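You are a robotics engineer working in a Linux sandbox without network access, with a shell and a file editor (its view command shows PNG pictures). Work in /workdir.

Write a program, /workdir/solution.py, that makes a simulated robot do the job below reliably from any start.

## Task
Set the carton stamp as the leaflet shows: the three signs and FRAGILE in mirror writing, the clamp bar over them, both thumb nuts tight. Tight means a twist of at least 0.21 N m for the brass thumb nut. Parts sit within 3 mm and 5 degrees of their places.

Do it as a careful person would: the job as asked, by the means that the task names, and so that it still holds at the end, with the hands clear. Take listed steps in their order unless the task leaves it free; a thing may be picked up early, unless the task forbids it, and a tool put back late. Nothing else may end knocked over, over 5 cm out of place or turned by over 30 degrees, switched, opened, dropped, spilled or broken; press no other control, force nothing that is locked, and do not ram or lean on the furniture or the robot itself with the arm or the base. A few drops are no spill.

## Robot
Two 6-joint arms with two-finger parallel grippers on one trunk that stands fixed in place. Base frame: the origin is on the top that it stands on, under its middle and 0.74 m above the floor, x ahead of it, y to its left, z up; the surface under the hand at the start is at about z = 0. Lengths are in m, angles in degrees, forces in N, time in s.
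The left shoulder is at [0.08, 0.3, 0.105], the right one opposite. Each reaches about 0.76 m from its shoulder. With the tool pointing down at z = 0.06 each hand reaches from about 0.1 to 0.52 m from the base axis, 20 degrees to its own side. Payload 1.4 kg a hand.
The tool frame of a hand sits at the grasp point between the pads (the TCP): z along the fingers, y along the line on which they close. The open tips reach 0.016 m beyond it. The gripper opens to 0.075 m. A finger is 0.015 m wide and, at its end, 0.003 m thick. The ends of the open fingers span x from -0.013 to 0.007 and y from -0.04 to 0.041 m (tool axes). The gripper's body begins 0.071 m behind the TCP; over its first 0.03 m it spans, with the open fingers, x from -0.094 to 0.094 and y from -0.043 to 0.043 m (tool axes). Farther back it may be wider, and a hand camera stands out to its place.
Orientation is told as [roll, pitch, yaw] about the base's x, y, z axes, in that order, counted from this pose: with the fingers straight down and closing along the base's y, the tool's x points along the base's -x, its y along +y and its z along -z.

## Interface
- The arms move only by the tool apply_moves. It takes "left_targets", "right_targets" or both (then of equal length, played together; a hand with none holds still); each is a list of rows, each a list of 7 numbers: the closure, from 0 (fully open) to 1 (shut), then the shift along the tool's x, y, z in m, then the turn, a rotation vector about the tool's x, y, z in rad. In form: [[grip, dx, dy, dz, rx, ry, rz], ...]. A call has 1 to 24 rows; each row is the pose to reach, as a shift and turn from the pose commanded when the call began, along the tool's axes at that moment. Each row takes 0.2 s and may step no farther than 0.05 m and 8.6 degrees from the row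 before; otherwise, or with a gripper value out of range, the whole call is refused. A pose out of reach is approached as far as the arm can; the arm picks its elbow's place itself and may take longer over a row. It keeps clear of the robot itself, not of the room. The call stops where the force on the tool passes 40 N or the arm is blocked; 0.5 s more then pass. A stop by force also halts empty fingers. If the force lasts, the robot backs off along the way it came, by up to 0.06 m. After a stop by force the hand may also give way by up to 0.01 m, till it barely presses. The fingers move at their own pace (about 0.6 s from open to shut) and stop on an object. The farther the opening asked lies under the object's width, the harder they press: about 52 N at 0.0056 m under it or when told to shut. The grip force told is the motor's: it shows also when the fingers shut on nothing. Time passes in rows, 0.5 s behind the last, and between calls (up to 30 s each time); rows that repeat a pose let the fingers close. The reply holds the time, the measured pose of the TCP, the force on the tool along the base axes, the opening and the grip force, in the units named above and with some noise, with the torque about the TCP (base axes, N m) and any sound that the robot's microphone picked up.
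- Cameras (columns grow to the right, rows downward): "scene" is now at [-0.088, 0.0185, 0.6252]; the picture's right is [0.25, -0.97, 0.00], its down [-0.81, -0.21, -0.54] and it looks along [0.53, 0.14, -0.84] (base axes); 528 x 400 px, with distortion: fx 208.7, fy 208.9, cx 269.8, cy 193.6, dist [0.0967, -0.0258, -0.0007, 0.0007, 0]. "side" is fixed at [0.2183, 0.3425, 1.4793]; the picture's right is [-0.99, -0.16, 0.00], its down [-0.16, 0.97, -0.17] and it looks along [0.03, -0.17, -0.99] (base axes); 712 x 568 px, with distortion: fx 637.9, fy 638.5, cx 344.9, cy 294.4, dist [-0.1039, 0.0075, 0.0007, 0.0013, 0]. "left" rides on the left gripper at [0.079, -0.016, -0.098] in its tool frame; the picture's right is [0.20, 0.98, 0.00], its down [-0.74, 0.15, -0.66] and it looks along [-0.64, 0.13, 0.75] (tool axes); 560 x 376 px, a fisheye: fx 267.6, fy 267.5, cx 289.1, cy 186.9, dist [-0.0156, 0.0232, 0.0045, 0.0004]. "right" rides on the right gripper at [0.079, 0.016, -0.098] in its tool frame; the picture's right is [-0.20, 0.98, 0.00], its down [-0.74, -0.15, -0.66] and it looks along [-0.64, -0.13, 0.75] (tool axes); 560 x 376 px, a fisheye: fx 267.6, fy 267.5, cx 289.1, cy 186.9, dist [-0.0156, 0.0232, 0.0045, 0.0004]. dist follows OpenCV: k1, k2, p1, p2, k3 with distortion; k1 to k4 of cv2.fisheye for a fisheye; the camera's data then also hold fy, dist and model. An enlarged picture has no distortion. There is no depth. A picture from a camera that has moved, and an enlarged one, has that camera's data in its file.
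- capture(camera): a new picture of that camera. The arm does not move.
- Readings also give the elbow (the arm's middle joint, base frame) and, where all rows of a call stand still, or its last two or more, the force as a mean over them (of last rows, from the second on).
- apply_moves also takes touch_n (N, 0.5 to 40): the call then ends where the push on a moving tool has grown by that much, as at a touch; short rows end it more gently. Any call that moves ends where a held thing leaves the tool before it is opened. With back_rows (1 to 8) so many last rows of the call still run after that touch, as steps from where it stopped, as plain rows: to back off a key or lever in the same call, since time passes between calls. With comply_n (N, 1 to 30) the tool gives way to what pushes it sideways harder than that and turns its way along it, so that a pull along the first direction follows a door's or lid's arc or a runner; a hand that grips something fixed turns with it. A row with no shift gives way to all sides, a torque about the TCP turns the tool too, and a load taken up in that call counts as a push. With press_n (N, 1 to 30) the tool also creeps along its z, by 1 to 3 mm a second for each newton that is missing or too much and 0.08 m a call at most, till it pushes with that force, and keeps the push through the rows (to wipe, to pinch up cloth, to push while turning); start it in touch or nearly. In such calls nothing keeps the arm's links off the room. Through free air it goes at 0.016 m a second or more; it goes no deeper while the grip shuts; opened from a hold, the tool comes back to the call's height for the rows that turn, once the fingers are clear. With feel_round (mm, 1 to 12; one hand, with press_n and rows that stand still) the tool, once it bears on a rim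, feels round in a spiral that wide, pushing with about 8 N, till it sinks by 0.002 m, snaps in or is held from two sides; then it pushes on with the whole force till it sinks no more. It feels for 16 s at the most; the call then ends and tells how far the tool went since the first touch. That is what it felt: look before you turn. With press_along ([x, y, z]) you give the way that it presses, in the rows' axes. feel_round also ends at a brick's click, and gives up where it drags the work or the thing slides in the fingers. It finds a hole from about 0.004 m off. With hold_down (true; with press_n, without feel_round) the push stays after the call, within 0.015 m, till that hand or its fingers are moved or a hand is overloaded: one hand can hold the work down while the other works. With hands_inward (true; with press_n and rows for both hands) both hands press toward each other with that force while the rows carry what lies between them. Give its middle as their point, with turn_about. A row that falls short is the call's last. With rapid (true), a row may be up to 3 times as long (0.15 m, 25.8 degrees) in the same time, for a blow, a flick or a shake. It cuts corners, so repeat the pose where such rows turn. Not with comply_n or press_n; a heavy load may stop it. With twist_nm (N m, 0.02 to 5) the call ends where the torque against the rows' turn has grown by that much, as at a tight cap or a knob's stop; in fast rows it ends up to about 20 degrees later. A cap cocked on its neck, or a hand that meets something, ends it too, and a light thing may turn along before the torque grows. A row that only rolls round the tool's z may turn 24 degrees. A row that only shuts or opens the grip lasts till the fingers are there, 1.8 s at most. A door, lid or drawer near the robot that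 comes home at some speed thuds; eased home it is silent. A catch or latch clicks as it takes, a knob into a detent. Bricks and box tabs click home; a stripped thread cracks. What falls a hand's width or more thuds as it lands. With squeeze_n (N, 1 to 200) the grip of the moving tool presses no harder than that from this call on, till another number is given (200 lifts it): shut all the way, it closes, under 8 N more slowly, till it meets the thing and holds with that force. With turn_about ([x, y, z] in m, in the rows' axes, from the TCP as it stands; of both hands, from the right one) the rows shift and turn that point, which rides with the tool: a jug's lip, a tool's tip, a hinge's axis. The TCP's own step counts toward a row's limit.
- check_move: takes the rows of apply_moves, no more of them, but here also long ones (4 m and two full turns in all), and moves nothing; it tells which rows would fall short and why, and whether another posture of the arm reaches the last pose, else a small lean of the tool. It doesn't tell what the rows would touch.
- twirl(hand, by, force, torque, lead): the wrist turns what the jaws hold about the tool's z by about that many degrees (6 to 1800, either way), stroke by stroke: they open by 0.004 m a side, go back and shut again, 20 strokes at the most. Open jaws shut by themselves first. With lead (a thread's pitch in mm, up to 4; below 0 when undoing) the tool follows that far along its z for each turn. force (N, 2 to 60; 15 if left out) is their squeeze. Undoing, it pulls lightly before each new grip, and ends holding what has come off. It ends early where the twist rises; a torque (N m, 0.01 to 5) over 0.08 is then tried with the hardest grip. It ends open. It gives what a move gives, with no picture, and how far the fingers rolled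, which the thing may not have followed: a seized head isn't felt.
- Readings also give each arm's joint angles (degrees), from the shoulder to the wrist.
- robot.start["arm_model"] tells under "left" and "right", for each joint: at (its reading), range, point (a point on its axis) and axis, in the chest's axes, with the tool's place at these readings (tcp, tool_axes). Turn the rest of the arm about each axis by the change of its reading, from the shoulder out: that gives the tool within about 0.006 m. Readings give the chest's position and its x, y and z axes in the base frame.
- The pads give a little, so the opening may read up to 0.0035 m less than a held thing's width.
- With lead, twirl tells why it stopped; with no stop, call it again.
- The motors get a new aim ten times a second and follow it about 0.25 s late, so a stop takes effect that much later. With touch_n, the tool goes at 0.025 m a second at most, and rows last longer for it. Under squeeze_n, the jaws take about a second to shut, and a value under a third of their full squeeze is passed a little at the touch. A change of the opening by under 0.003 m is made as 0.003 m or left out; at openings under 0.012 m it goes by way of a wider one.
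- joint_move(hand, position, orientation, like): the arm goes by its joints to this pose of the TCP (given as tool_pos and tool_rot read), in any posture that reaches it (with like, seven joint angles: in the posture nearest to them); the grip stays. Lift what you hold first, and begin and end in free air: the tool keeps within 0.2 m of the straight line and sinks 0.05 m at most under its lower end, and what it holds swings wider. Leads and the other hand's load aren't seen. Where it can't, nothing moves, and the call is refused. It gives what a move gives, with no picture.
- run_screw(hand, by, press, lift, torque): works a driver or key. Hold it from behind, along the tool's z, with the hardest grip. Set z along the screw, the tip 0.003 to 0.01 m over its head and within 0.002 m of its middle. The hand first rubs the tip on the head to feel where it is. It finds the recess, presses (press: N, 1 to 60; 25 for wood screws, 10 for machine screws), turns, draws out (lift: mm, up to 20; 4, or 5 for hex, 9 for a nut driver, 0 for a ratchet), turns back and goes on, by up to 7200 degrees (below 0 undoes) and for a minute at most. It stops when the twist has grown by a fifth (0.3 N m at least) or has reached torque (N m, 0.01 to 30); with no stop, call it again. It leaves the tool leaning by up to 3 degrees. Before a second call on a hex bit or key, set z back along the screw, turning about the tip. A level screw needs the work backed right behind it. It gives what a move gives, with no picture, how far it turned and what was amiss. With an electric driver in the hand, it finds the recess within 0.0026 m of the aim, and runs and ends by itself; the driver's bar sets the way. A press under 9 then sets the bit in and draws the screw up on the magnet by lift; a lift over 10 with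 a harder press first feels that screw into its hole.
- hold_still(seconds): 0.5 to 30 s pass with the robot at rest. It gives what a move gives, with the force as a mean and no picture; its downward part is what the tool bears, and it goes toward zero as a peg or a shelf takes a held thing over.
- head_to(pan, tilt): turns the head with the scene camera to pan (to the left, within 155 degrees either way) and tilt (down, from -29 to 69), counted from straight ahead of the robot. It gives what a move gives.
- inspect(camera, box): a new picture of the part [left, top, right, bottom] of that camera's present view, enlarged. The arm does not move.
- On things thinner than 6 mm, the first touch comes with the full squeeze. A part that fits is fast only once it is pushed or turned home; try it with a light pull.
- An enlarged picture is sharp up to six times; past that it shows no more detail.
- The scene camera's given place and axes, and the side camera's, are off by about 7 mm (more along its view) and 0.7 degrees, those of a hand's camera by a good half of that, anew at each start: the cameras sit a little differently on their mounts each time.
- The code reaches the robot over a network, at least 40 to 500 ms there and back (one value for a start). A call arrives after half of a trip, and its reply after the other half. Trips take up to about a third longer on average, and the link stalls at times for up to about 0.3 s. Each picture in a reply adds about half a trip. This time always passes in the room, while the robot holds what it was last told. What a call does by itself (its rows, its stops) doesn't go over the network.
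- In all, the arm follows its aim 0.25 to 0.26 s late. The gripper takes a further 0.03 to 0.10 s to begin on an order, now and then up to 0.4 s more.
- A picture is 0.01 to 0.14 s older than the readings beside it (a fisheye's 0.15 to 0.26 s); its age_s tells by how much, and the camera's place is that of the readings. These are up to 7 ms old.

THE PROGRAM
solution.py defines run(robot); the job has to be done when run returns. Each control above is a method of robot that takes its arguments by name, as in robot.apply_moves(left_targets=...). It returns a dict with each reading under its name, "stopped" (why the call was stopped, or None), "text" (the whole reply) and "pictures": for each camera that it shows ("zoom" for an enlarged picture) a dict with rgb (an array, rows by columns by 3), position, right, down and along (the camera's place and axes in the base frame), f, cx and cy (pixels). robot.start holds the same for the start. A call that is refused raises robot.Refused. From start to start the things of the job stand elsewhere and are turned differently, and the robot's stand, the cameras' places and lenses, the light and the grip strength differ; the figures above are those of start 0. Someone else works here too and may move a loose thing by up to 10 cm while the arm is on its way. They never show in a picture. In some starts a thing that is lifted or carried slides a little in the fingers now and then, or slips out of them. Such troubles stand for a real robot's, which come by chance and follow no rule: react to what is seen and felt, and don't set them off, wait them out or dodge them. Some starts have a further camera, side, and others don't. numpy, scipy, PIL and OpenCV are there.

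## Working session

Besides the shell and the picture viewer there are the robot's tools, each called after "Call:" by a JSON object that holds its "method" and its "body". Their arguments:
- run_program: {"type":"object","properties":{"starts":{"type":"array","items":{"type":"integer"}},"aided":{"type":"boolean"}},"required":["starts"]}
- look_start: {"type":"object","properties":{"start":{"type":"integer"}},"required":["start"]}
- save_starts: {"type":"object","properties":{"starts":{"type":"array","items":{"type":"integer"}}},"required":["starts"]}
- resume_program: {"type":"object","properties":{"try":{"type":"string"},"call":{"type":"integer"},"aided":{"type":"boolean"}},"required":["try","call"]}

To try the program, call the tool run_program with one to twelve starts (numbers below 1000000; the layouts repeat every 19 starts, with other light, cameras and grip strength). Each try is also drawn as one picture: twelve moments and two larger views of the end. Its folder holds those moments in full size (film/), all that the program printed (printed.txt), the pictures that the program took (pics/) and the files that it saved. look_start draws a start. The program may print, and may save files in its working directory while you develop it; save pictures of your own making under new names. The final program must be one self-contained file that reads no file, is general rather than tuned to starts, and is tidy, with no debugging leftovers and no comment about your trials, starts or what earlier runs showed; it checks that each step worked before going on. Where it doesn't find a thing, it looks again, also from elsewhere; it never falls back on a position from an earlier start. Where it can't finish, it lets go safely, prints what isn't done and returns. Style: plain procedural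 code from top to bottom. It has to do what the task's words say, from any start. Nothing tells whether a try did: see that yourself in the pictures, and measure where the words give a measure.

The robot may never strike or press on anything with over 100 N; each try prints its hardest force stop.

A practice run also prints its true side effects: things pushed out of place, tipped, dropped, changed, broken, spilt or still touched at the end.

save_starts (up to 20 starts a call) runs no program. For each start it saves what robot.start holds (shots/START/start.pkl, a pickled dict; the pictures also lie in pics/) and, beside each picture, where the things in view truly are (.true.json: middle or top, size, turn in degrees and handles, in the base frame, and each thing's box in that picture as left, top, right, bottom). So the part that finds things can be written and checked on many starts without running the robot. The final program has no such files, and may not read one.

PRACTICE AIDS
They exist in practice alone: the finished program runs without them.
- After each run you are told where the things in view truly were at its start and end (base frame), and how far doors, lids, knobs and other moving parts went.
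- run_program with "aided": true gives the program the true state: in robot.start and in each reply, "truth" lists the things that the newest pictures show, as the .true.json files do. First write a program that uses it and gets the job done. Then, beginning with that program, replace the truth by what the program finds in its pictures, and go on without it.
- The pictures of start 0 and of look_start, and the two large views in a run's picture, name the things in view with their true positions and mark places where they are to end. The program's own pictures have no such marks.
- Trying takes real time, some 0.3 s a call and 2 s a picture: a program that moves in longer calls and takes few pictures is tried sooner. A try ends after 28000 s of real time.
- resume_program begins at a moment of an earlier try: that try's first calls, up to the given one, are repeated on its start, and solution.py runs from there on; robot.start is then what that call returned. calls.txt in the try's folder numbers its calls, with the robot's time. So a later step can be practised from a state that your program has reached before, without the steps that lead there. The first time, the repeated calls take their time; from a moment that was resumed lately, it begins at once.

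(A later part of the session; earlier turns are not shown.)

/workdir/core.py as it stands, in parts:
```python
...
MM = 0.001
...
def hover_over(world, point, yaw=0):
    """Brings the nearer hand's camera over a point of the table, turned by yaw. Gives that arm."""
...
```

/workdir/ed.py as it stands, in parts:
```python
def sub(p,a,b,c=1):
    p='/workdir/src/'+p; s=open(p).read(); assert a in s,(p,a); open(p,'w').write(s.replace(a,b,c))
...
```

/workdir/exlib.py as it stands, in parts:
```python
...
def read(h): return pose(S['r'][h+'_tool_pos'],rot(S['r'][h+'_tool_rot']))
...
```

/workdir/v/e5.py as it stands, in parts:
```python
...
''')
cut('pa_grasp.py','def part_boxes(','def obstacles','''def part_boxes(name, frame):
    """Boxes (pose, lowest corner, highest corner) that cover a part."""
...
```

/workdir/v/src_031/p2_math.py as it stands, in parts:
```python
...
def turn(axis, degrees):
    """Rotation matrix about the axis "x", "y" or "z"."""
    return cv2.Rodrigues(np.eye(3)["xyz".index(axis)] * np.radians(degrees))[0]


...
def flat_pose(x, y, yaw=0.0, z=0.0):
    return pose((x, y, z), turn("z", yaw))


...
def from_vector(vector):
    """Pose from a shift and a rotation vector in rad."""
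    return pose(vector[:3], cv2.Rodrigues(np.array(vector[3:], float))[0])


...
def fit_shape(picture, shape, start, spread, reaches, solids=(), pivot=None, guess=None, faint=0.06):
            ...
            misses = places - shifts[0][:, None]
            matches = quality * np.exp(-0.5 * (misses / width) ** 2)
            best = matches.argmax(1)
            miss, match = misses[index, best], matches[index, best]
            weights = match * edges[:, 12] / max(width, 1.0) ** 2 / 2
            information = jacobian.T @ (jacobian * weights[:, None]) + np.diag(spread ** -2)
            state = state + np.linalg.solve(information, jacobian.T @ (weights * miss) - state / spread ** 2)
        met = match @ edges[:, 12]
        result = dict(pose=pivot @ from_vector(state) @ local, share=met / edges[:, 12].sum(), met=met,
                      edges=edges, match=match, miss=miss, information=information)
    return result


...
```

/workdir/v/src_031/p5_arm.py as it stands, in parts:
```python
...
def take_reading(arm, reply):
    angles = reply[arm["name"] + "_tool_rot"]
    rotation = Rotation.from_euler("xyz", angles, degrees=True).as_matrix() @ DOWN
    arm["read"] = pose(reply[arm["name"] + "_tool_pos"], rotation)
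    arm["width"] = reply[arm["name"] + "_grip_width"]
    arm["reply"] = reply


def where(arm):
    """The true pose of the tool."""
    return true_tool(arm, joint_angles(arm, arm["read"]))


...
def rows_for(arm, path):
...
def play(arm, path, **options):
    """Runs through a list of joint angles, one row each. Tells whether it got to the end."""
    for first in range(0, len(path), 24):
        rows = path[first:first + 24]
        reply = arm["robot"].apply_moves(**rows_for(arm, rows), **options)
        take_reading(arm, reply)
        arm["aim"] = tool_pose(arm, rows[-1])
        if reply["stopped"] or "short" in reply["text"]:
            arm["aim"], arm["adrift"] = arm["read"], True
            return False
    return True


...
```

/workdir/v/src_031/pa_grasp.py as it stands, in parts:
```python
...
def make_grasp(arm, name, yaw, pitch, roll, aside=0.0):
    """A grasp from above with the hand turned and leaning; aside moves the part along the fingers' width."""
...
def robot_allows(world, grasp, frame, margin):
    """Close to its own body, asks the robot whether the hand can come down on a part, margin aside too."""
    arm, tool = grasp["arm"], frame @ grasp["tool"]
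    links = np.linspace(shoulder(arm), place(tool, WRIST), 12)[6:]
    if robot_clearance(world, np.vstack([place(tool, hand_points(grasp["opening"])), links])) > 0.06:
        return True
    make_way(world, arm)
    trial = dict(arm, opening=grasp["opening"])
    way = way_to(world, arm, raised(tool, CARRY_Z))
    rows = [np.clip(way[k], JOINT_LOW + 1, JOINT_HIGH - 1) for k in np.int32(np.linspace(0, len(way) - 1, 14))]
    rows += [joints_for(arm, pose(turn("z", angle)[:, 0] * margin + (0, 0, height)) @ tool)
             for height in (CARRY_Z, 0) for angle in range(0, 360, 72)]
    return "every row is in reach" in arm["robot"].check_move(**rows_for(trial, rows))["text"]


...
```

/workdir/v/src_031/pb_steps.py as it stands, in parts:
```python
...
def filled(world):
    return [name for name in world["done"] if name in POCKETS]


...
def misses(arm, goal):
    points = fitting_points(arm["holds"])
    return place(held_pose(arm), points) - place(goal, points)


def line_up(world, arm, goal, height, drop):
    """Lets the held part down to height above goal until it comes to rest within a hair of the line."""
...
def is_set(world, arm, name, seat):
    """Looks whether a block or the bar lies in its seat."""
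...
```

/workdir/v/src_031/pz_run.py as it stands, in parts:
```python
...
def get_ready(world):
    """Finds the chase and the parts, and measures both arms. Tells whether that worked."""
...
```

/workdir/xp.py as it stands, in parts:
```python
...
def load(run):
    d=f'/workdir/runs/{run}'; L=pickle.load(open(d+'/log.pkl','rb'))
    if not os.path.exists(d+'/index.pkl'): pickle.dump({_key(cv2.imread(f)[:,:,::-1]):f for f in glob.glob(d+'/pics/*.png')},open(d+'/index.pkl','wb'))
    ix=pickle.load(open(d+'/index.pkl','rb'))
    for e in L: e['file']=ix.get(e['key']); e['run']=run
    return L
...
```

```bash
cd /workdir && cat src/pb_steps.py src/pz_run.py
```

```text
# ---------------------------------------------------------------- picking up and putting down


def filled(world):
    return [name for name in world["done"] if name in POCKETS]


def measure_held(arm):
    """Measures how the held part sits in the hand. Tells whether it was seen there."""
    name, held = arm["holds"], arm["held"]
    picture = shoot(arm) if name == "bar" else shoot(arm, place(held, part_middle(name)), 0.075)
    to_camera = inv(picture["in_tool"])
    covers = [place(to_camera, corners) for corners in hand_solids(arm["width"])]
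    reaches = [8, 5, 3, 2, 2] if name == "bar" else [20, 12, 7, 4, 2.5, 2]

    def fit(x, z, pitch, reaches=reaches):
        slid = pose(TIPS + (x * MM, 0, z * MM), turn("y", pitch)) @ pose(-TIPS) @ held
        return fit_shape(picture, functools.partial(part_edges, name), to_camera @ slid,
                         [3 * MM, MM, 3 * MM, 2, 5, 2], reaches, covers, pivot=to_camera @ pose(TIPS))

    unmoved = fit(0, 0, 0, reaches[-3:])
    results = [fit(*slide) for slide in ((0, 0, 0), (1.5, -1.5, -1.5), (-1.5, 1.5, 1.5))]
    if best_fit(results + [unmoved])["share"] < 0.5:
        results += [fit(*slide) for slide in itertools.product((-4, 0, 4), (-4, 0, 4, 8), (-12, 0, 12))]
    result = best_fit(results) if merit(best_fit(results)) > 1.08 * merit(unmoved) else unmoved
    seen = picture["in_tool"] @ result["pose"]
    print("held", name, round(result["share"], 2), np.r_[(seen - held)[:3, 3] * 1e3, np.degrees(to_vector(seen @ inv(held))[3:])].round(1))  # DEV
    if result["share"] > 0.35:
        arm["held"] = seen
    return result["share"] > 0.35


def still_holds(arm):
    return arm["width"] > arm["grasp"]["width"] - 4 * MM


def held_pose(arm):
    return where(arm) @ arm["held"]


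def let_go(arm):
    """Opens the fingers just enough and lifts them clear."""
    arm["holds"] = None
    set_grip(arm, max(arm["opening"], arm["grasp"]["opening"]))
    rise(arm, max(0.055 - place(aimed(arm), TIPS)[2], 0.03))


def carry_height(name, frame):
    """How far a part at frame is lifted to be carried; one that leans swings lower as it turns."""
    return CARRY_Z - lowest(name, frame) + (0.015 if tilt_of(frame) > 7 else 0)


def come_down(world, arm, target):
    """Lowers the open fingers round a part, again if they come to rest well off. Gives their miss."""
    correction = np.zeros(3)
    for last in (False, False, True):
        approach(world, arm, pose(correction) @ target, 0.045)
        miss = place(where(arm), TIPS) - place(target, TIPS)
        print("grasp", (miss * 1e3).round(1))  # DEV
        if last or abs(miss).max() < 2.2 * MM or miss[2] > 4 * MM:
            return miss
        correction -= np.clip(0.7 * miss, -2.5 * MM, 2.5 * MM)
        rise(arm, 0.045)


def pick(world, name, grasp):
    """Looks at a part, takes it and lifts it. Tells whether the hand now holds it."""
    arm, planned = grasp["arm"], settled(world, world["parts"][name])
    take_turn(world, arm)
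    arm["opening"] = min(grasp["opening"] + 0.02, FULL_OPENING)
    arrived = approach(world, arm, raised(planned @ grasp["tool"], 0.055))
    if not look_for(world, arm, name, planned) or not arrived:
        arm["failures"].append(planned @ grasp["tool"])
        return False
    frame = nearest_alike(name, world["parts"][name], planned)
    moved = to_vector(inv(planned) @ frame)
    if (norm(moved[:3]) > 0.025 or np.degrees(norm(moved[3:])) > 16 or np.degrees(norm(moved[3:5])) > 9
            or grasp_cost(world, grasp, frame, obstacles(world, name)) == np.inf):
        arm["failures"].append(raised(planned @ grasp["tool"], 0.04))
        return False
    target = frame @ grasp["tool"]
    arm["opening"], arm["grasp"] = grasp["opening"], grasp
    if norm(come_down(world, arm, target)) < 4 * MM:
        arm["holds"], arm["held"] = name, inv(where(arm)) @ frame
        arm["held"][1, 3] = inv(grasp["tool"])[1, 3]
        set_grip(arm, 0)
    print("width", arm["width"])  # DEV
    if arm["holds"] and -3.5 * MM < arm["width"] - grasp["width"] < 1.5 * MM:
        rise(arm, carry_height(name, frame) + 4 * MM)
        if still_holds(arm):
            measure_held(arm)
            return True
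        print("LOST after lift", arm["width"], arm["reply"]["stopped"])  # DEV
        lose(world, name, frame)
    arm["failures"].append(target)
    let_go(arm)
    return False


def carry_over(world, arm, goal):
    """Brings the held part over goal. Tells whether it is still held."""
    for _ in range(3):
        arrived = approach(world, arm, raised(goal, carry_height(arm["holds"], goal)) @ inv(arm["held"]))
        if arrived or not still_holds(arm):
            break
    return still_holds(arm) and measure_held(arm)


def put_down(world, arm, spot=None):
    """Puts the held part on the bare table, at spot if that is free."""
    name = arm["holds"]
    for _ in range(3):
        if spot is None and still_holds(arm):
            finals = final_grasps(world, name, obstacles(world, name))
            spot = best_detour(world, name, held_pose(arm), [(0, arm["grasp"])], finals)[2]
        if spot is None or not carry_over(world, arm, spot) and not still_holds(arm):
            break
        scan(world, shoot(arm), spot[:2, 3], (0.1, 0.1))
        target, height = spot @ inv(arm["held"]), carry_height(name, spot)
        boxes = obstacles(world, name)
        if (clearance(place(spot, box_corners(*part_box(name))), boxes) > 6 * MM
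                and clearance(place(target, hand_points(arm["grasp"]["opening"])), boxes) > MM):
            approach(world, arm, raised(target, -2 * MM), height)
            if lowest(name, held_pose(arm)) < 5 * MM:
                break
            rise(arm, height)
        arm["failures"].append(target)
        spot = None
    frame = held_pose(arm)
    if still_holds(arm) and tilt_of(frame) < 12:
        world["parts"][name] = flattened(frame)
    else:
        print("LOST or tipped", name, arm["width"], round(tilt_of(frame)))  # DEV
        lose(world, name, frame)
    let_go(arm)


# ---------------------------------------------------------------- setting the parts

# Twists in N m as the motors tell them; their friction adds up to 0.15 to the nut's own.
WANTED_TWIST, LEAST_TWIST = 0.5, 0.38


def look_at_chase(world, arm):
    """The chase's pose as this arm sees it from where it is, or None."""
    picture = shoot(arm)
    to_camera = inv(picture["eye"])
    covers = [place(inv(world["chase"]) @ world["parts"][name], corners)
              for name in world["done"] if name not in POCKETS for corners in part_solids(name)]
    shape = functools.partial(chase_edges, filled=filled(world), covers=covers)
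    result = fit_shape(picture, shape, to_camera @ world["chase"], [2 * MM, 2 * MM, MM, 0.25, 0.25, 0.5],
                       [6, 4, 3, 2, 2], picture["covers"], pivot=to_camera @ flat_pose(*where(arm)[:2, 3]))
    seen = picture["eye"] @ result["pose"]
    print("chase", round(result["share"], 2), round(result["met"]), (to_vector(inv(world["chase"]) @ seen) * [1e3, 1e3, 1e3, 57.3, 57.3, 57.3]).round(2))  # DEV
    return seen if result["share"] > 0.4 else None


def fitting_points(name):
    """The points of a part's sole that have to meet their places."""
    if name in POCKETS:
        return np.array([block_size(name) * (1, 1, 0), block_size(name) * (-1, -1, 0)])
    return STUDS * (0, 1, 0) if name == "bar" else np.zeros((1, 3))


def misses(arm, goal):
    points = fitting_points(arm["holds"])
    return place(held_pose(arm), points) - place(goal, points)


def line_up(world, arm, goal, height, drop):
    """Lets the held part down to height above goal until it comes to rest within a hair of the line."""
    aim = raised(goal, height)
    for attempt in range(5):
        approach(world, arm, aim @ inv(arm["held"]), drop)
        miss = misses(arm, raised(goal, height))
        print("  line", (miss * 1e3).round(1).tolist())  # DEV
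        if not still_holds(arm) or norm(miss[:, :2], axis=1).max() < (0.7 + 0.1 * attempt) * MM:
            break
        aim = aim @ from_vector(-0.4 * to_vector(inv(raised(goal, height)) @ held_pose(arm)))
        if attempt < 4:
            rise(arm, drop)
    return aim


def insert(world, arm, goal):
    """Lowers the held part into its pocket or onto its studs. Tells whether it went down."""
    name = arm["holds"]
    rim = PLATE_Z if name in POCKETS else STUD_Z
    seat = raised(goal, NUT_START_Z - goal[2, 3]) if name in NUTS else goal
    for attempt in range(8):
        if not carry_over(world, arm, goal):
            return False
        fingers = place(seat @ inv(arm["held"]), hand_points(arm["width"]))
        if clearance(fingers, obstacles(world, name)) < 0.3 * MM:
            print("TOO CLOSE", name)  # DEV
            return False
        chase = look_at_chase(world, arm)
        if chase is None:
            world["doubt"] = True
            return False
        nudge = flat_pose(*turn("z", 120 * attempt)[:2, 0] * (attempt // 2) * 0.5 * MM)
        target = chase @ inv(world["chase"]) @ seat @ nudge
        height = rim + 3.5 * MM - seat[2, 3]
        aim = line_up(world, arm, target, height, 0.025)
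        tool = aim @ inv(arm["held"])
        play(arm, sinking(arm, tool, raised(tool, -height - 3 * MM), 3 * MM))
        print("  sunk", (misses(arm, target) * 1e3).round(1).tolist(), arm["reply"][arm["name"] + "_force"], arm["reply"]["stopped"])  # DEV
        if not still_holds(arm):
            return False
        if name in NUTS:
            measure_held(arm)
        if misses(arm, target)[:, 2].max() < 2.5 * MM:
            return True
        rise(arm, CARRY_Z - seat[2, 3])
    return False


def look_at_nut(arm, name, guess):
    """The pose of a nut on its stud below the hand, or None."""
    picture = shoot(arm, place(inv(where(arm)) @ guess, (0, 0, NUT_Z / 2)), 0.08)
    result = best_fit(fit_part(picture, name, guess @ flat_pose(0, 0, yaw), 2 * MM, 10) for yaw in (0, 15))
    print("  nut", round(result["share"], 2), (result["pose"][:3, 3] * 1e3).round(1), round(tilt_of(result["pose"]), 1))  # DEV
    return result["pose"] if result["share"] > 0.4 else None


def grip_nut(world, arm, name, nut):
    """Comes down round a nut on its stud, the wrist wound back, and takes hold. Gives its pose, or None."""
    correction = np.zeros(3)
    for _ in range(5):
        target = stroke_pose(arm, flat_pose(*nut[:2, 3], 0, max(nut[2, 3] - MM, NUT_SEAT_Z + 2 * MM)), STROKE / 2)
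        approach(world, arm, pose(correction) @ target, 0.02)
        seen = look_at_nut(arm, name, nut)
        if seen is not None:
            tips = place(where(arm), TIPS)
            miss = tips - place(target, TIPS) - (seen - nut)[:3, 3] * (1, 1, 0)
            print("  grip", (miss * 1e3).round(1))  # DEV
            if norm(miss[:2]) < 2.5 * MM and abs(miss[2]) < 2.5 * MM:
                set_grip(arm, 0)
                if still_holds(arm) and norm(place(where(arm), TIPS) - tips) < 5 * MM:
                    return seen
                print("SQUEEZED", arm["width"])  # DEV
            nut, correction = seen, correction - np.clip(0.6 * miss, -2 * MM, 2 * MM)
        release_nut(arm)
    return None


def release_nut(arm):
    arm["holds"] = None
    set_grip(arm, 2 * NUT_RADIUS + 16 * MM)
    rise(arm, 0.018)


def stroke(arm, step):
    """Turns the held nut on by a stroke, step degrees a row. Tells whether it ran freely."""
    start = aimed(arm)
    waypoints = [joints_for(arm, start @ pose(rotation=turn("z", angle))) for angle in np.linspace(0, STROKE, 19)]
    return play(arm, paced(arm, waypoints, least=round(STROKE / step)), twist_nm=0.25)


def wrench(arm):
    """Turns the held nut on in small steps. Tells whether it withstood a tight nut's twist."""
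    start, most = aimed(arm), 0.0
    for angle in np.arange(2, 37, 2):
        play(arm, [joints_for(arm, start @ pose(rotation=turn("z", angle)))] * 3)
        most = max(most, arm["reply"][arm["name"] + "_torque"][2])
        if most > WANTED_TWIST:
            break
    print("wrench", angle, most)  # DEV
    play(arm, [joint_angles(arm, arm["read"])] * 2)
    return most > LEAST_TWIST


def screw_down(world, arm, name, nut):
    """Runs a nut down its stud stroke by stroke. Tells whether it is home and tight."""
    stiff = False
    if arm["holds"]:
        stroke(arm, 8)
    for _ in range(40):
        release_nut(arm)
        nut = grip_nut(world, arm, name, nut)
        if nut is None:
            return False
        low = nut[2, 3] < NUT_SEAT_Z + 2.5 * MM
        if stiff and low and wrench(arm):
            release_nut(arm)
            return look_at_nut(arm, name, nut) is not None
        stiff = not (stiff and low) and not stroke(arm, 4 if low else 8)
    release_nut(arm)
    return False


def is_set(world, arm, name, seat):
    """Looks whether a block or the bar lies in its seat."""
    chase = look_at_chase(dict(world, done={*world["done"], name}, parts={**world["parts"], name: seat}), arm)
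    seat = seat if chase is None else chase @ inv(world["chase"]) @ seat
    if name == "bar":
        picture = shoot(arm)
        picture["covers"] += solids_near(world, picture, seat[:2, 3], skip=name)
        result = fit_part(picture, name, seat, 1.5 * MM, 3)
    else:
        result = measure_upright(world, arm, name, seat, 1.5 * MM)
    off = place(result["pose"], fitting_points(name)) - place(seat, fitting_points(name))
    print("is_set", name, round(result["share"], 2), (off * 1e3).round(1).tolist())  # DEV
    return result["share"] > 0.35 and abs(off).max() < 3 * MM


def seat_under(world, name):
    """The seat in which a part already lies, or on whose stud a nut already sits, or None."""
    frame, points = world["parts"][name], fitting_points(name)
    for seat in seats_of(world, name):
        off = place(frame, points) - place(seat, points)
        if abs(off[:, :2]).max() < 4 * MM and off[:, 2].max() < (12 if name in NUTS else 3) * MM and tilt_of(frame) < 12:
            return seat
    return None


def bring(world, name):
    """Moves a part once, to its place or to a spot for a new grasp. Gives the arm if it got to its place."""
    grasp, goal = plan_move(world, name, 0.01)
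    if grasp is None:
        grasp, goal = plan_move(world, name, 0)
    if grasp is None:
        print("NO PLAN", name, world["parts"][name][:3, 3], tilt_of(world["parts"][name]))  # DEV
        lose(world, name, world["parts"][name])
        return None
    arm = grasp["arm"]
    print("PLAN", name, arm["reply"]["clock"], arm["name"], grasp["yaw"], grasp["lean"], goal[:3, 3].round(3))  # DEV
    if not pick(world, name, grasp):
        return None
    if not on_chase(world, goal[:2, 3]):
        put_down(world, arm, goal)
    elif not insert(world, arm, goal):
        put_down(world, arm)
    else:
        world["parts"][name] = held_pose(arm) if name in NUTS else goal
        if name not in NUTS:
            let_go(arm)
        return arm
    return None


def set_part(world, name):
    """Finds a part and sets it in its place. Tells whether it was seen there in the end."""
    for _ in range(16):
        if world.pop("doubt", False):
            follow_chase(world)
        if name not in world["parts"] and not search(world, name):
            return False
        arm = bring(world, name) if seat_under(world, name) is None else hover_over(world, world["parts"][name][:2, 3])
        if arm is None:
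            continue
        frame = world["parts"][name]
        seat = min(seats_of(world, name), key=lambda seat: norm(seat - frame, axis=0) @ (0.01, 0.01, 0, 1))
        if screw_down(world, arm, name, frame) if name in NUTS else is_set(world, arm, name, seat):
            world["parts"][name] = seat
            return True
        print("NOT SET", name)  # DEV
        lose(world, name, frame)
    return False


def review(world):
    """Looks at every block again before the bar covers it, and strikes off those that are not set."""
    for yaw in (0, 70):
        arm = hover_over(world, world["chase"][:2, 3], yaw)
        doubtful = [name for name in (filled(world) if yaw == 0 else doubtful)
                    if not is_set(world, arm, name, world["parts"][name])]
        if not doubtful:
            return
    print("REVIEW", doubtful)  # DEV
    for name in doubtful:
        world["done"].remove(name)
        lose(world, name, world["parts"][name])
# ---------------------------------------------------------------- the job

STEPS = (*SIGNS, *WORD, "bar", *NUTS)


def new_arm(robot, name, side):
    lens = robot.start["pictures"][name]
    arm = dict(robot=robot, name=name, side=side, lens=lens, opening=FULL_OPENING, adrift=True, parked=False,
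               holds=None, failures=[], errors=np.zeros(len(ERROR_SIZES)), from_world=np.eye(4))
    take_reading(arm, robot.start)
    arm["aim"] = arm["read"]
    arm["camera"] = arm["told_camera"] = inv(arm["read"]) @ camera_pose(lens)
    return arm


def new_world(robot):
    return dict(robot=robot, arms=[new_arm(robot, "left", 1), new_arm(robot, "right", -1)],
                parts={}, lost={}, done=[], chase=None, back=0.46, head_error=np.eye(4))


def get_ready(world):
    """Finds the chase and the parts, and measures both arms. Tells whether that worked."""
    for pan in (0, 25, -25):
        pictures = head_pictures(world, pan)
        chase = find_chase(world, pictures)
        if chase is not None:
            break
    else:
        return False
    world["chase"], world["back"] = flattened(chase), chase[0, 3] + CARDS_BEHIND
    world["head_error"] = raised(np.eye(4), -chase[2, 3])
    survey(world, [dict(picture, eye=world["head_error"] @ picture["eye"]) for picture in pictures])
    if not all(calibrate(world, arm, 7) or calibrate(world, arm, 12) for arm in world["arms"]):
        return False
    anchor(world)
    world["back"] = world["chase"][0, 3] + CARDS_BEHIND
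    return "bar" in world["parts"] or search(world, "bar")


def not_done(world):
    return [name for name in STEPS if name not in world["done"]]


def do_job(world):
    if not get_ready(world):
        return
    DEV_MARK(world, "ready")  # DEV
    do_steps(world)


def do_steps(world):
    for _ in range(2 * len(STEPS)):
        missing = not_done(world)
        if not missing or not set_part(world, missing[0]):
            return
        world["done"].append(missing[0])
        if missing[1:2] == ["bar"]:
            review(world)
        DEV_MARK(world, missing[0])  # DEV


def run(robot):
    world = new_world(robot)
    try:
        do_job(world)
    except robot.Refused as refusal:
        print("The robot refused a call:", refusal)
    for arm in world["arms"]:
        if arm["holds"]:
            put_down(world, arm)
        park(world, arm)
    print("Not done: " + ", ".join(not_done(world)) if not_done(world) else "The stamp is set.")
```

```bash
cd /workdir && cat xp.py ed.py t18.py t19.py t4.py
```

```text
from dv import *
import core
V=lambda T:(to_vector(T)*[1e3,1e3,1e3,57.3,57.3,57.3]).round(1)
def dump(w,f='state.pkl'):
    strip=lambda d:{k:v for k,v in d.items() if k not in('robot','reply')}
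    def sa(a):
        a=strip(a)
        if 'grasp' in a: a['grasp']={k:v for k,v in a['grasp'].items() if k!='arm'}
        return a
    pickle.dump(dict(strip(w),arms=[sa(a) for a in w['arms']]),open(f,'wb'))
def undump(robot,f):
    w=pickle.load(open(f,'rb')); w['robot']=robot
    for a in w['arms']:
        a['robot']=robot; a['reply']=robot.start
        if 'grasp' in a: a['grasp']['arm']=a
    return w
def mark(w,tag):
    w['robot'].hold_still(seconds=.5); dump(w,f'state_{tag}.pkl')
import hashlib,sys,copy,os,glob,builtins,time
LOG=[]; STATE={}; CALLS=[]
def _key(rgb): return hashlib.md5(np.ascontiguousarray(rgb).tobytes()).hexdigest()
def _log(kind,pic,arm=None):
    w=STATE.get('w'); fr=sys._getframe(2)
    e=dict(kind=kind,by=fr.f_code.co_name,up=fr.f_back.f_code.co_name,name=fr.f_locals.get('name'),key=_key(pic['rgb']),pic={k:v for k,v in pic.items() if k not in('rgb','smooth')},truth=STATE.get('truth'),clock=STATE.get('clock'))
    if arm: e['arm']=copy.deepcopy({k:v for k,v in arm.items() if k not in('robot','reply','grasp','lens','sights')})
    if w: e.update(parts=copy.deepcopy(w['parts']),lost=copy.deepcopy(w['lost']),done=list(w['done']),chase=w['chase'])
    LOG.append(e)
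def install():
    _shoot,_hz,_nw=core.shoot,core.head_zoom,core.new_world
    def shoot(arm,*a,**k): p=_shoot(arm,*a,**k); _log('hand',p,arm); return p
    def head_zoom(w,*a,**k): p=_hz(w,*a,**k); _log('head',p); return p
    def new_world(r): STATE['w']=_nw(r); return STATE['w']
    core.shoot,core.head_zoom,core.new_world=shoot,head_zoom,new_world
    core.DEV_MARK=lambda w,tag: dump(w,f"state_{tag.replace(' ','_')}.pkl") or core.print('MARK',tag,STATE['n'])
    f=open('trace.txt','w')
    def pr(*a):
        builtins.print(f"[{STATE.get('n',0)} {STATE.get('clock',0):.0f}]",*a,file=f,flush=True)
        if str(a[0]).split(' ')[0].isupper() and a[0] not in('PLAN','MARK','SEARCH') or str(a[0]).startswith(('Not done','The stamp')): builtins.print(f"[{STATE.get('n',0)}]",*a)
    core.print=pr
def forced_slip(robot,f,k):
    arm=[a for a in STATE['w']['arms'] if a['name']+'_targets' in k][0]; key=arm['name']+'_targets'; rows=k[key]; rng=STATE['rng']
    fr=sys._getframe(3); st=[]
    while fr: st.append(fr.f_code.co_name); fr=fr.f_back
    if not(arm['holds'] and len(rows)>4 and ('carry_over' in st or st[:2]==['rise','pick']) and rng.random()<STATE['slip']*len(rows)/24): return f(**k)
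    j=int(rng.integers(2,len(rows))); o=max(1-(arm['width']+.012)/FULL_OPENING,0); z=[0.]*6
    f(**{key:rows[:j]}); f(**{key:[[o]+z]*2}); r=f(**{key:[[1.]+z]*3}); STATE['n']+=2
    core.print('FORCED',arm['holds'],(held_pose(dict(arm,read=pose(r[arm['name']+'_tool_pos'],arm['read'][:3,:3])))[:3,3]*1e3).round())
    return dict(r,stopped='slipped (forced)')
class Spy:
    def __init__(s,r): s._r=r; s.start=r.start; s.Refused=r.Refused
    def __getattr__(s,n):
        f=getattr(s._r,n)
        def g(**k):
            STATE['n']=STATE.get('n',0)+1
            r=forced_slip(s._r,f,k) if n=='apply_moves' and STATE.get('slip') else f(**k)
            STATE['clock']=r.get('clock',STATE.get('clock',0))
            CALLS.append(dict(n=STATE['n'],call=n,args=k,by=sys._getframe(2).f_code.co_name,reply={a:b for a,b in r.items() if a not in('pictures','truth')},aims={a['name']:a['aim'].copy() for a in STATE['w']['arms']} if 'w' in STATE else None))
            if r.get('pictures'): STATE['truth']=r.get('truth')
            if r.get('stopped') and 'torque grew' not in r['stopped'] and 'forced' not in r['stopped']: core.print('STOP',n,r['stopped'][:110])
            if n=='apply_moves' and 'short' in r['text']: core.print('SHORT',[l for l in r['text'].split('\n') if 'short' in l],[r[a+'_force'] for a in('left','right') if a+'_targets' in k])
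            if n=='check_move' and 'every row is in reach' not in r['text']: core.print('check',r['text'][:200].replace('\n',' '))
            snd=[l for l in r['text'].split('\n') if 'sound' in l or 'heard' in l]
            if snd: core.print('SOUND',snd)
            return r
        return g
def dev_run(robot,slip=0):
    install(); STATE.update(slip=slip,rng=np.random.default_rng(int(abs(robot.start['left_tool_pos'][0])*1e4+abs(robot.start['right_tool_pos'][1])*1e5)))
    try: core.run(Spy(robot))
    finally: pickle.dump(LOG,open('log.pkl','wb')); pickle.dump(CALLS,open('calls.pkl','wb'))
def dev_resume(robot,f,fun,n=0):
    install(); STATE['n']=n; STATE['w']=w=undump(Spy(robot),f)
    try: fun(w)
    finally: pickle.dump(LOG,open('log.pkl','wb')); pickle.dump(CALLS,open('calls.pkl','wb'))
def load(run):
    d=f'/workdir/runs/{run}'; L=pickle.load(open(d+'/log.pkl','rb'))
    if not os.path.exists(d+'/index.pkl'): pickle.dump({_key(cv2.imread(f)[:,:,::-1]):f for f in glob.glob(d+'/pics/*.png')},open(d+'/index.pkl','wb'))
    ix=pickle.load(open(d+'/index.pkl','rb'))
    for e in L: e['file']=ix.get(e['key']); e['run']=run
    return L
def picture(e): return dict(e['pic'],rgb=np.ascontiguousarray(cv2.imread(e['file'])[:,:,::-1]))
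def drop(w,n,xy,pitch=0,height=.05,roll=0):
    for _ in range(3):
        if n not in w['parts'] and not core.search(w,n): return
        g,goal=core.plan_move(w,n,.01); arm=g['arm']
        if core.pick(w,n,g): break
    else: return
    if xy is None: xy=core.drawn_in(dict(back=.4),arm,raised(core.held_pose(arm),.03)@inv(arm['held']))[:2,3]
    elif len(xy)==3: xy=place(w['chase'],xy)[:2]
    sw=np.degrees(np.arctan2(*(xy-shoulder(arm)[:2])[::-1]))
    yaws=[yaw_of(goal@g['tool']@pose(rotation=DOWN))]*int(goal[2,3]>0 and not pitch)+[sw+80,sw-80,sw+45,sw-45,sw]
    for yaw in yaws:
        t=hand_pose((0,0,0),yaw,pitch,roll); pts=place(t@arm['held'],box_corners(*part_box(n)))
        t[:3,3]=np.r_[xy-pts[:,:2].mean(0),height-pts[:,2].min()]
        if joint_room(arm,raised(t,.03))>3: break
    else: core.print('NOWAY',n); t=aimed(arm)
    core.approach(w,arm,t,max(.06-height,0)); arm['holds']=None; core.set_grip(arm,g['width']+.012); core.rise(arm,.06)
    core.lose(w,n,t); arm['opening']=FULL_OPENING
    return arm,xy
def views(w,arm,n,xy,k=2):
    sw=np.degrees(np.arctan2(*(xy-shoulder(arm)[:2])[::-1])); pt=np.r_[xy,.015]; c=0
    for yaw in (sw,sw+75,sw-75,sw+40):
        ts=[t for t in (viewing_pose(arm,pt,yaw,p,0,.2) for p in (-10,-25)) if joint_room(arm,t)>5]
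        if not ts or c>=k: continue
        c+=1; core.approach(w,arm,ts[0]); name=n; core.shoot(arm)
        T=[t for t in STATE['truth'] if short(t['name'])==(n if n not in NUTS else 'nut')]
        if T: pt=np.array(min(T,key=lambda t:norm(np.array(t['centre'])-pt))['centre']); core.print('truth',n,pt)
        core.shoot(arm,place(inv(where(arm)),pt),.11)
def sub(p,a,b,c=1):
    p='/workdir/src/'+p; s=open(p).read(); assert a in s,(p,a); open(p,'w').write(s.replace(a,b,c))
def cut(p,a,z,b):
    p='/workdir/src/'+p; s=open(p).read(); i=s.index(a); j=s.index(z,i) if z else len(s); open(p,'w').write(s[:i]+b+s[j:])
import re,sys,numpy as np
# statistics of traces
T=[l for f in sys.argv[1:] for l in open(f)]
def nums(s): return [float(x) for x in re.findall(r'-?\d+\.?\d*(?:e-?\d+)?',s)]
def pct(n,v): 
    if len(v): print(n,len(v),np.percentile(v,[0,2,10,50,90,98,100]).round(2))
for k in('look','held','is_set'):
    for grp,rx in(('block','[A-Z]|glass|umbrella|arrows'),('bar','bar'),('nut',r'\w+ nut')):
        pct(k+' '+grp,[float(m[1]) for l in T for m in [re.search(rf'\] {k} (?:{rx}) ([\d.]+) ',l)] if m])
pct('chase',[float(m[1]) for l in T for m in [re.search(r'\] chase ([\d.]+) ',l)] if m])
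pct('nut',[float(m[1]) for l in T for m in [re.search(r'\]   nut ([\d.]+) ',l)] if m])
pct('bar',[float(m[1]) for l in T for m in [re.search(r'\]    bar ([\d.]+) ',l)] if m])
pct('glyph',[float(m[1]) for l in T for m in [re.search(r'glyph \w+ ([\d.]+) ',l)] if m])
pct('sight',[float(m[1]) for l in T for m in [re.search(r'sight \w+ \w+ ([\d.]+) ',l)] if m])
pct('head chase',[float(m[1]) for l in T for m in [re.search(r'head chase ([\d.]+) ',l)] if m])
pct('grasp',[max(map(abs,nums(l.split('grasp')[1]))) for l in T if '] grasp' in l])
pct('wrench angle',[nums(l.split('wrench')[1])[0] for l in T if 'wrench' in l]); pct('wrench Nm',[nums(l.split('wrench')[1])[1] for l in T if 'wrench' in l])
S={};n=None
for l in T:
    if '] PLAN' in l: n=l.split()[3]; n='letter' if len(n)==1 else 'nut' if n in('first','second') else n if n=='bar' else 'sign'
    if 'sunk' in l: S.setdefault(n,[]).append(nums(l.split('sunk')[1])[2]<2.5)
print({k:f'{sum(v)}/{len(v)}' for k,v in S.items()})
import re,sys,numpy as np
np.set_printoptions(precision=1,suppress=True)
def nums(s): return [float(x) for x in re.findall(r'-?\d+\.?\d*(?:e-?\d+)?',s)]
for f in sys.argv[1:]:
    o={}
    for l in open(f):
        if '] PLAN' in l: p=l.split(); n=p[3]; key=(p[5][0],p[6])
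        if ' line ' in l: ln=np.array(nums(l.split('line')[1])).reshape(-1,3).mean(0)
        if 'sunk' in l and len(n)==1:
            v=np.array(nums(l.split('sunk')[1])[:6]).reshape(2,3).mean(0); o.setdefault(key,[]).append((n,v[2]<2.5,ln[:2],v[:2]))
    for k,v in o.items():
        print(f[5:16],k,'ok',np.mean([e[3] for e in v if e[1]],0),np.std([e[3] for e in v if e[1]],0),sum(e[1] for e in v),'| fail',' '.join(f"{e[0]}{e[2]}" for e in v if not e[1]))
import re,sys,glob,numpy as np
for f in sys.argv[1:]:
    out=[]
    for l in open(f):
        m=re.search(r'held (.+?) ([\d.]+) \[(.*)\]',l)
        if m:
            v=np.array(m[3].split(),float)
            if np.linalg.norm(v[:3])>2 or np.linalg.norm(v[3:])>3 or float(m[2])<.33: out.append(l.strip())
        elif re.search('search|NO PLAN|STOP|SOUND|bar_in|wrench|calibrated|head ',l) or re.search(r'look .* \[ *-?\d\d\.',l): out.append(l.strip()[:120])
    print(f,len(out)); print('\n'.join(out[:32]))
```

```bash
cd /workdir && ls runs | tail -30 && python3 t19.py runs/024*/trace.txt runs/030*/trace.txt runs/031*/trace.txt 2>&1 | tail -40; python3 t18.py runs/030*/trace.txt runs/031*/trace.txt
```

```text
015_start2
016_start0
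016_start2
017_start2
018_start2
019_start2
020_start2
021_start2
022_start1
022_start3
022_start4
022_start5
023_start3
024_start10
024_start3
024_start5
024_start6
024_start7
024_start8
025_start7
026_start7
027_start8
028_start10
029_start10
030_start11
030_start12
031_start13
031_start14
031_start16
031_start17
024_start10 ('l', '270') ok [ 0.4 -0.7] [0.3 0.5] 6 | fail F[-0.9 -0.2] A[-0.2  0.1] L[-0.8  0.1] L[-0.8 -0.3] L[-0.3 -0.1] E[-0.2 -0.5] E[ 0.2 -0.1] E[-0.1 -0.8] E[0.1 0.2] E[-0.3 -0.3] E[ 0.3 -0.5]
024_start10 ('l', '90') ok [-0.1 -0.8] [0. 0.] 1 | fail 
024_start3/ ('r', '90') ok [0.2 0.9] [0. 0.] 1 | fail 
024_start3/ ('l', '270') ok [0.4 0.3] [0.5 0.3] 6 | fail G[-0.6  0. ] L[-0.3 -0.2] L[-0.2  0.5]
024_start5/ ('r', '270') ok [ 0.6 -0.8] [0.2 0.3] 3 | fail F[0.  0.7] F[-0.2  0.6]
024_start5/ ('r', '90') ok [-0.7 -0.3] [0.1 0.2] 4 | fail 
024_start6/ ('r', '90') ok [ 0.2 -0.8] [0.1 0.3] 2 | fail F[-0.2  0.6]
024_start6/ ('l', '270') ok [ 1.  -0.5] [0.3 0.1] 4 | fail R[-0.1  0.3] R[0.2 0. ] R[-0.2 -0.3] A[ 0.  -0.5] A[-0.3  0.4] A[-0.5 -0.5] L[0.3 0.3] E[-0.6  0.2]
024_start6/ ('l', '90') ok [ 0.6 -0.2] [0. 0.] 1 | fail I[-0.1  0.4] I[-0.2  0.3] I[-0.5  0.4] I[-0.6  0.1]
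024_start7/ ('r', '90') ok [-0.5 -0.4] [0.2 0.2] 6 | fail 
024_start7/ ('l', '270') ok [-0.1 -0.9] [0. 0.] 1 | fail 
024_start8/ ('l', '270') ok [-0.6 -0.4] [0.3 0.6] 7 | fail A[-0.3  0.5] G[-0.3 -0.1] I[-0.2 -0.2] L[-0.1  0.2]
030_start11 ('r', '90') ok [-0.7  0. ] [0.2 0.1] 5 | fail 
030_start11 ('l', '270') ok [-0.5  0.2] [0.  0.4] 2 | fail I[-0.5  0.5] E[-0.6  0.5]
030_start12 ('r', '90') ok [0.5 0.2] [0.1 0.1] 5 | fail 
030_start12 ('l', '270') ok [0.5 0. ] [0.4 0.4] 3 | fail E[-0.7  0.4] E[-0.4 -0.3] E[ 0.4 -0.2]
031_start13 ('l', '270') ok [-0.1  0.5] [0.3 0.3] 5 | fail A[ 0.1 -0.5] L[ 0.3 -0.9]
031_start13 ('r', '90') ok [-0.1  1.1] [0. 0.] 1 | fail 
031_start13 ('r', '270') ok [0.2 0.6] [0. 0.] 1 | fail 
031_start14 ('l', '270') ok [-0.2 -0.5] [0.1 0.3] 6 | fail E[ 0.  -0.3]
031_start16 ('r', '90') ok [-0.8 -0.5] [0.3 0.5] 3 | fail L[-0.3  0.2]
031_start16 ('l', '270') ok [ 0.1 -0.8] [0.2 0.4] 4 | fail 
031_start17 ('l', '270') ok [ 1.3 -0.1] [0.2 0.1] 5 | fail F[-0.5  0.2] R[0.3 0.2] R[ 0.3 -0.2] G[-0.5 -0.5] G[-0.3  0.4] L[-1.1 -0.2]
031_start17 ('r', '90') ok [0.7 0.7] [0. 0.] 1 | fail 
031_start17 ('l', '90') ok [0.3 0.9] [0. 0.] 1 | fail I[ 0.6 -0.4] I[-0.4 -0.4] I[-0.6  0.5] I[-0.6 -0.4] I[ 0.1 -0.2] I[-0.3 -0.1] I[-0.5 -0.3]
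look block 132 [0.   0.35 0.47 0.57 0.67 0.75 0.86]
look nut 123 [0.   0.   0.   0.   0.8  0.86 0.97]
held block 212 [0.37 0.5  0.56 0.63 0.74 0.79 0.84]
held bar 12 [0.57 0.57 0.57 0.68 0.73 0.76 0.77]
held nut 68 [0.73 0.75 0.81 0.88 0.93 0.95 0.95]
is_set block 154 [0.   0.   0.44 0.69 0.94 0.97 0.98]
is_set bar 6 [0.5  0.51 0.53 0.57 0.64 0.65 0.65]
chase 266 [0.36 0.56 0.64 0.74 0.86 0.89 0.93]
nut 167 [0.6  0.62 0.68 0.74 0.8  0.84 0.86]
bar 16 [0.17 0.18 0.34 0.56 0.66 0.7  0.72]
glyph 217 [0.01 0.17 0.89 0.96 0.99 1.   1.  ]
sight 96 [0.66 0.7  0.75 0.88 0.94 0.95 0.96]
head chase 6 [0.83 0.83 0.84 0.85 0.9  0.92 0.92]
grasp 139 [ 0.3   0.48  0.7   1.2   2.38  5.76 38.5 ]
wrench angle 11 [14.  14.4 16.  18.  18.  18.  18. ]
wrench Nm 11 [0.51 0.51 0.51 0.52 0.54 0.58 0.59]
{'sign': '18/19', 'letter': '42/64', 'bar': '6/6', 'nut': '11/16'}
```

```bash
cd /workdir && cat > t20.py <<'E'
import pickle,sys,numpy as np
from core import *
for run in sys.argv[1:]:
    C=pickle.load(open(f'runs/{run}/calls.pkl','rb'))
    free=[];i=0
    for c in C:
        if c['call']!='apply_moves': continue
        a='left' if 'left_targets' in c['args'] else 'right'; r=c['reply']
        if 'twist_nm' in c['args']:
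            free.append((round(r[a+'_torque'][2],2),'S' if r['stopped'] else ''))
            w=[]
        elif len(c['args'][a+'_targets'])==3 and c['args'][a+'_targets'][0][0]==1 and abs(c['args'][a+'_targets'][0][6])>.02 and abs(c['args'][a+'_targets'][0][6])<.05 and free:
            w.append((r[a+'_torque'][2],r[a+'_joint angles'][6]))
            if r[a+'_torque'][2]>.5:
                print(run,a,'free',' '.join(f'{t}{s}' for t,s in free[-9:]),'| wrench',' '.join(f'{t:.2f}@{j-w[0][1]:.1f}' for t,j in w)); free=[]
E
python3 t20.py 031_start13 031_start14 031_start16 031_start17 030_start12 2>&1 | tail -20
```

```text
031_start13 right free 0.06 0.1 0.09 0.08 0.11 0.04 0.08 0.13 -0.03S | wrench 0.07@0.0 0.15@1.6 0.21@3.2 0.26@4.4 0.36@5.9 0.44@7.6 0.40@9.2 0.54@11.1
031_start13 left free 0.1 0.07 0.07 0.1 0.07 0.13 0.09 0.2 -0.07S | wrench 0.17@0.0 0.11@-2.0 0.13@-4.2 0.22@-5.6 0.34@-7.0 0.39@-8.2 0.43@-9.9 0.47@-11.6 0.59@-13.0
031_start14 right free 0.14 0.07 0.06 0.08 0.08 0.07 0.06 0.12 0.01S | wrench 0.10@0.0 0.17@2.0 0.25@3.7 0.32@5.0 0.39@7.0 0.38@8.6 0.44@10.3 0.47@11.7 0.52@13.4
031_start14 left free 0.08 0.09 0.08 0.09 0.09 0.06 0.04 0.15 -0.01S | wrench 0.13@0.0 0.23@-1.5 0.31@-3.1 0.34@-4.9 0.34@-6.7 0.43@-8.0 0.42@-9.8 0.46@-11.5 0.51@-12.7
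031_start16 left free 0.08 0.1 0.14 0.11 0.08 0.09 0.08 0.12 -0.09S | wrench 0.11@0.0 0.21@-1.7 0.34@-2.9 0.35@-4.5 0.38@-6.2 0.42@-8.1 0.48@-9.3 0.51@-11.1
031_start16 right free 0.07 0.08 0.09 0.09 0.08 0.13 0.1 0.15 0.0S | wrench 0.14@0.0 0.18@2.0 0.24@3.5 0.32@5.3 0.34@6.6 0.35@8.2 0.41@10.2 0.47@11.6 0.51@13.2
031_start17 left free 0.07 0.06 0.08 0.03 0.07 0.06 0.09 0.16 -0.05S | wrench 0.07@0.0 0.13@-1.3 0.21@-2.9 0.30@-4.6 0.38@-5.9 0.44@-7.6 0.44@-9.0 0.50@-10.8 0.54@-12.4
031_start17 right free 0.08 0.08 0.11 0.09 0.1 0.1 0.09 0.12 -0.1S | wrench 0.09@0.0 0.12@1.7 0.19@3.1 0.30@4.7 0.46@5.8 0.35@7.5 0.43@9.2 0.51@11.0
030_start12 right free 0.05 0.03 0.02 0.08 0.05 0.07 0.06 0.16 -0.02S | wrench 0.08@0.0 0.19@1.8 0.29@3.0 0.35@4.8 0.42@6.1 0.49@7.8 0.54@9.4
030_start12 left free 0.05 0.09 0.07 0.09 0.06 0.1 0.08 0.14 -0.02S | wrench 0.15@0.0 0.18@-1.8 0.26@-3.1 0.30@-4.8 0.33@-6.7 0.40@-7.7 0.44@-10.1 0.49@-11.0 0.54@-13.2
```

```bash
cd /workdir && cp -r src v/src_031b && cat > /tmp/e1.py <<'E'
import sys; sys.path.insert(0,'/workdir')
from ed import *
sub('pa_grasp.py','trial = dict(arm, opening=grasp["opening"])','trial = dict(arm, opening=grasp["opening"] + 2 * margin)')
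sub('p5_arm.py','''        reply = arm["robot"].apply_moves(**rows_for(arm, rows), **options)
        take_reading(arm, reply)
''','''        try:
            reply = arm["robot"].apply_moves(**rows_for(arm, rows), **options)
        except arm["robot"].Refused:
            print("REFUSED rows")  # DEV
            arm["aim"], arm["adrift"] = arm["read"], True
            return False
        take_reading(arm, reply)
''')
sub('pb_steps.py','''def insert(world, arm, goal):''','''def seating_error(arm, tool):
    """How far off a seated part seemed to be when this hand set others, turned much as at tool."""
    weights = [0.3 + 0.7 * max(other[:3, 0] @ tool[:3, 0], 0) ** 2 for other, _ in arm["seatings"]]
    return sum((weight * miss for weight, (_, miss) in zip(weights, arm["seatings"])), np.zeros(2)) / (0.4 + sum(weights))


def insert(world, arm, goal):''')
sub('pb_steps.py','''        nudge = flat_pose(*turn("z", 120 * attempt)[:2, 0] * (attempt // 2) * 0.5 * MM)
        target = chase @ inv(world["chase"]) @ seat @ nudge
        height = rim + 3.5 * MM - seat[2, 3]
        aim = line_up(world, arm, target, height, 0.025)
''','''        target = chase @ inv(world["chase"]) @ seat
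        nudge = turn("z", 137 * attempt)[:2, 0] * min(attempt * 0.5, 1) * MM
        nudge += seating_error(arm, target @ inv(arm["held"]))
        print("  nudge", (nudge * 1e3).round(1))  # DEV
        height = rim + 3.5 * MM - seat[2, 3]
        aim = line_up(world, arm, flat_pose(*nudge) @ target, height, 0.025)
''')
sub('pb_steps.py','''        if misses(arm, target)[:, 2].max() < 2.5 * MM:
            return True
''','''        miss = misses(arm, target)
        if miss[:, 2].max() < 2.5 * MM:
            arm["seatings"].append((where(arm), np.clip(miss[:, :2].mean(0), -1.5 * MM, 1.5 * MM)))
            return True
''')
sub('pb_steps.py','for attempt in range(8):','for attempt in range(10):')
sub('pz_run.py','holds=None, failures=[], errors','holds=None, failures=[], seatings=[], errors')
sub('pb_steps.py','''    correction = np.zeros(3)
    for _ in range(5):
        target = stroke_pose''','''    arm["grasp"], correction = make_grasp(arm, name, 0, 0, 0), np.zeros(3)
    for _ in range(5):
        target = stroke_pose''')
sub('pb_steps.py','''    for yaw in (0, 70):
        arm = hover_over(world, world["chase"][:2, 3], yaw)
        doubtful = [name for name in (filled(world) if yaw == 0 else doubtful)
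                    if not is_set(world, arm, name, world["parts"][name])]
''','''    doubtful = filled(world)
    for yaw in (0, 70):
        arm = hover_over(world, world["chase"][:2, 3], yaw)
        doubtful = [name for name in doubtful if not is_set(world, arm, name, world["parts"][name])]
''')
sub('pb_steps.py','world["doubt"] = True','world["chase_unseen"] = True')
sub('pb_steps.py','world.pop("doubt", False)','world.pop("chase_unseen", False)')
sub('p2_math.py','''        result = dict(pose=pivot @ from_vector(state) @ local, share=met / edges[:, 12].sum(), met=met,
                      edges=edges, match=match, miss=miss, information=information)''','''        result = dict(pose=pivot @ from_vector(state) @ local, share=met / edges[:, 12].sum(), met=met)''')
E
python3 /tmp/e1.py && ./build.sh && cat > mkfinal.py <<'E'
import re,ast,sys
s=open('/workdir/core.py').read()
s=''.join(l for l in s.splitlines(True) if not l.rstrip().endswith('# DEV'))
s=re.sub(r',\n\s*\)\n',')\n',s)
s=re.sub(r'([^\n])\n+(# -{20,})',r'\1\n\n\n\2',s)
s=s.replace('''    if not get_ready(world):
        return
    do_steps(world)


def do_steps(world):
''','''    if not get_ready(world):
        return
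''')
open('/workdir/final.py','w').write(s)
t=ast.parse(s)
names=[n.name for n in t.body if isinstance(n,ast.FunctionDef)]+[x.id for n in t.body if isinstance(n,ast.Assign) for y in n.targets for x in ast.walk(y) if isinstance(x,ast.Name)]
used={}
for n in ast.walk(t):
    if isinstance(n,ast.Name) and isinstance(n.ctx,ast.Load): used[n.id]=1
print('unused',[n for n in names if n not in used])
for n in t.body:
    if isinstance(n,ast.FunctionDef):
        ld={x.id for x in ast.walk(n) if isinstance(x,ast.Name) and isinstance(x.ctx,ast.Load)}
        st={x.id for x in ast.walk(n) if isinstance(x,ast.Name) and isinstance(x.ctx,ast.Store)}|{a.arg for a in n.args.args}
        u=[x for x in st-ld if x!='_']
        if u: print('unused local',n.name,u)
L=s.splitlines(); print(len(L),'lines; long:',[(i+1,len(l)) for i,l in enumerate(L) if len(l)>120]); print('prints',[l.strip() for l in L if 'print(' in l], 'DEV' in s)
E
python3 mkfinal.py
```

```text
unused ['run', 'DARKER']
unused local fallen_grasps ['y']
2187 lines; long: [(836, 121), (886, 122), (1291, 125), (1386, 123), (1936, 122), (2062, 121)]
prints ['print("The robot refused a call:", refusal)', 'print("Not done: " + ", ".join(not_done(world)) if not_done(world) else "The stamp is set.")'] False
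```

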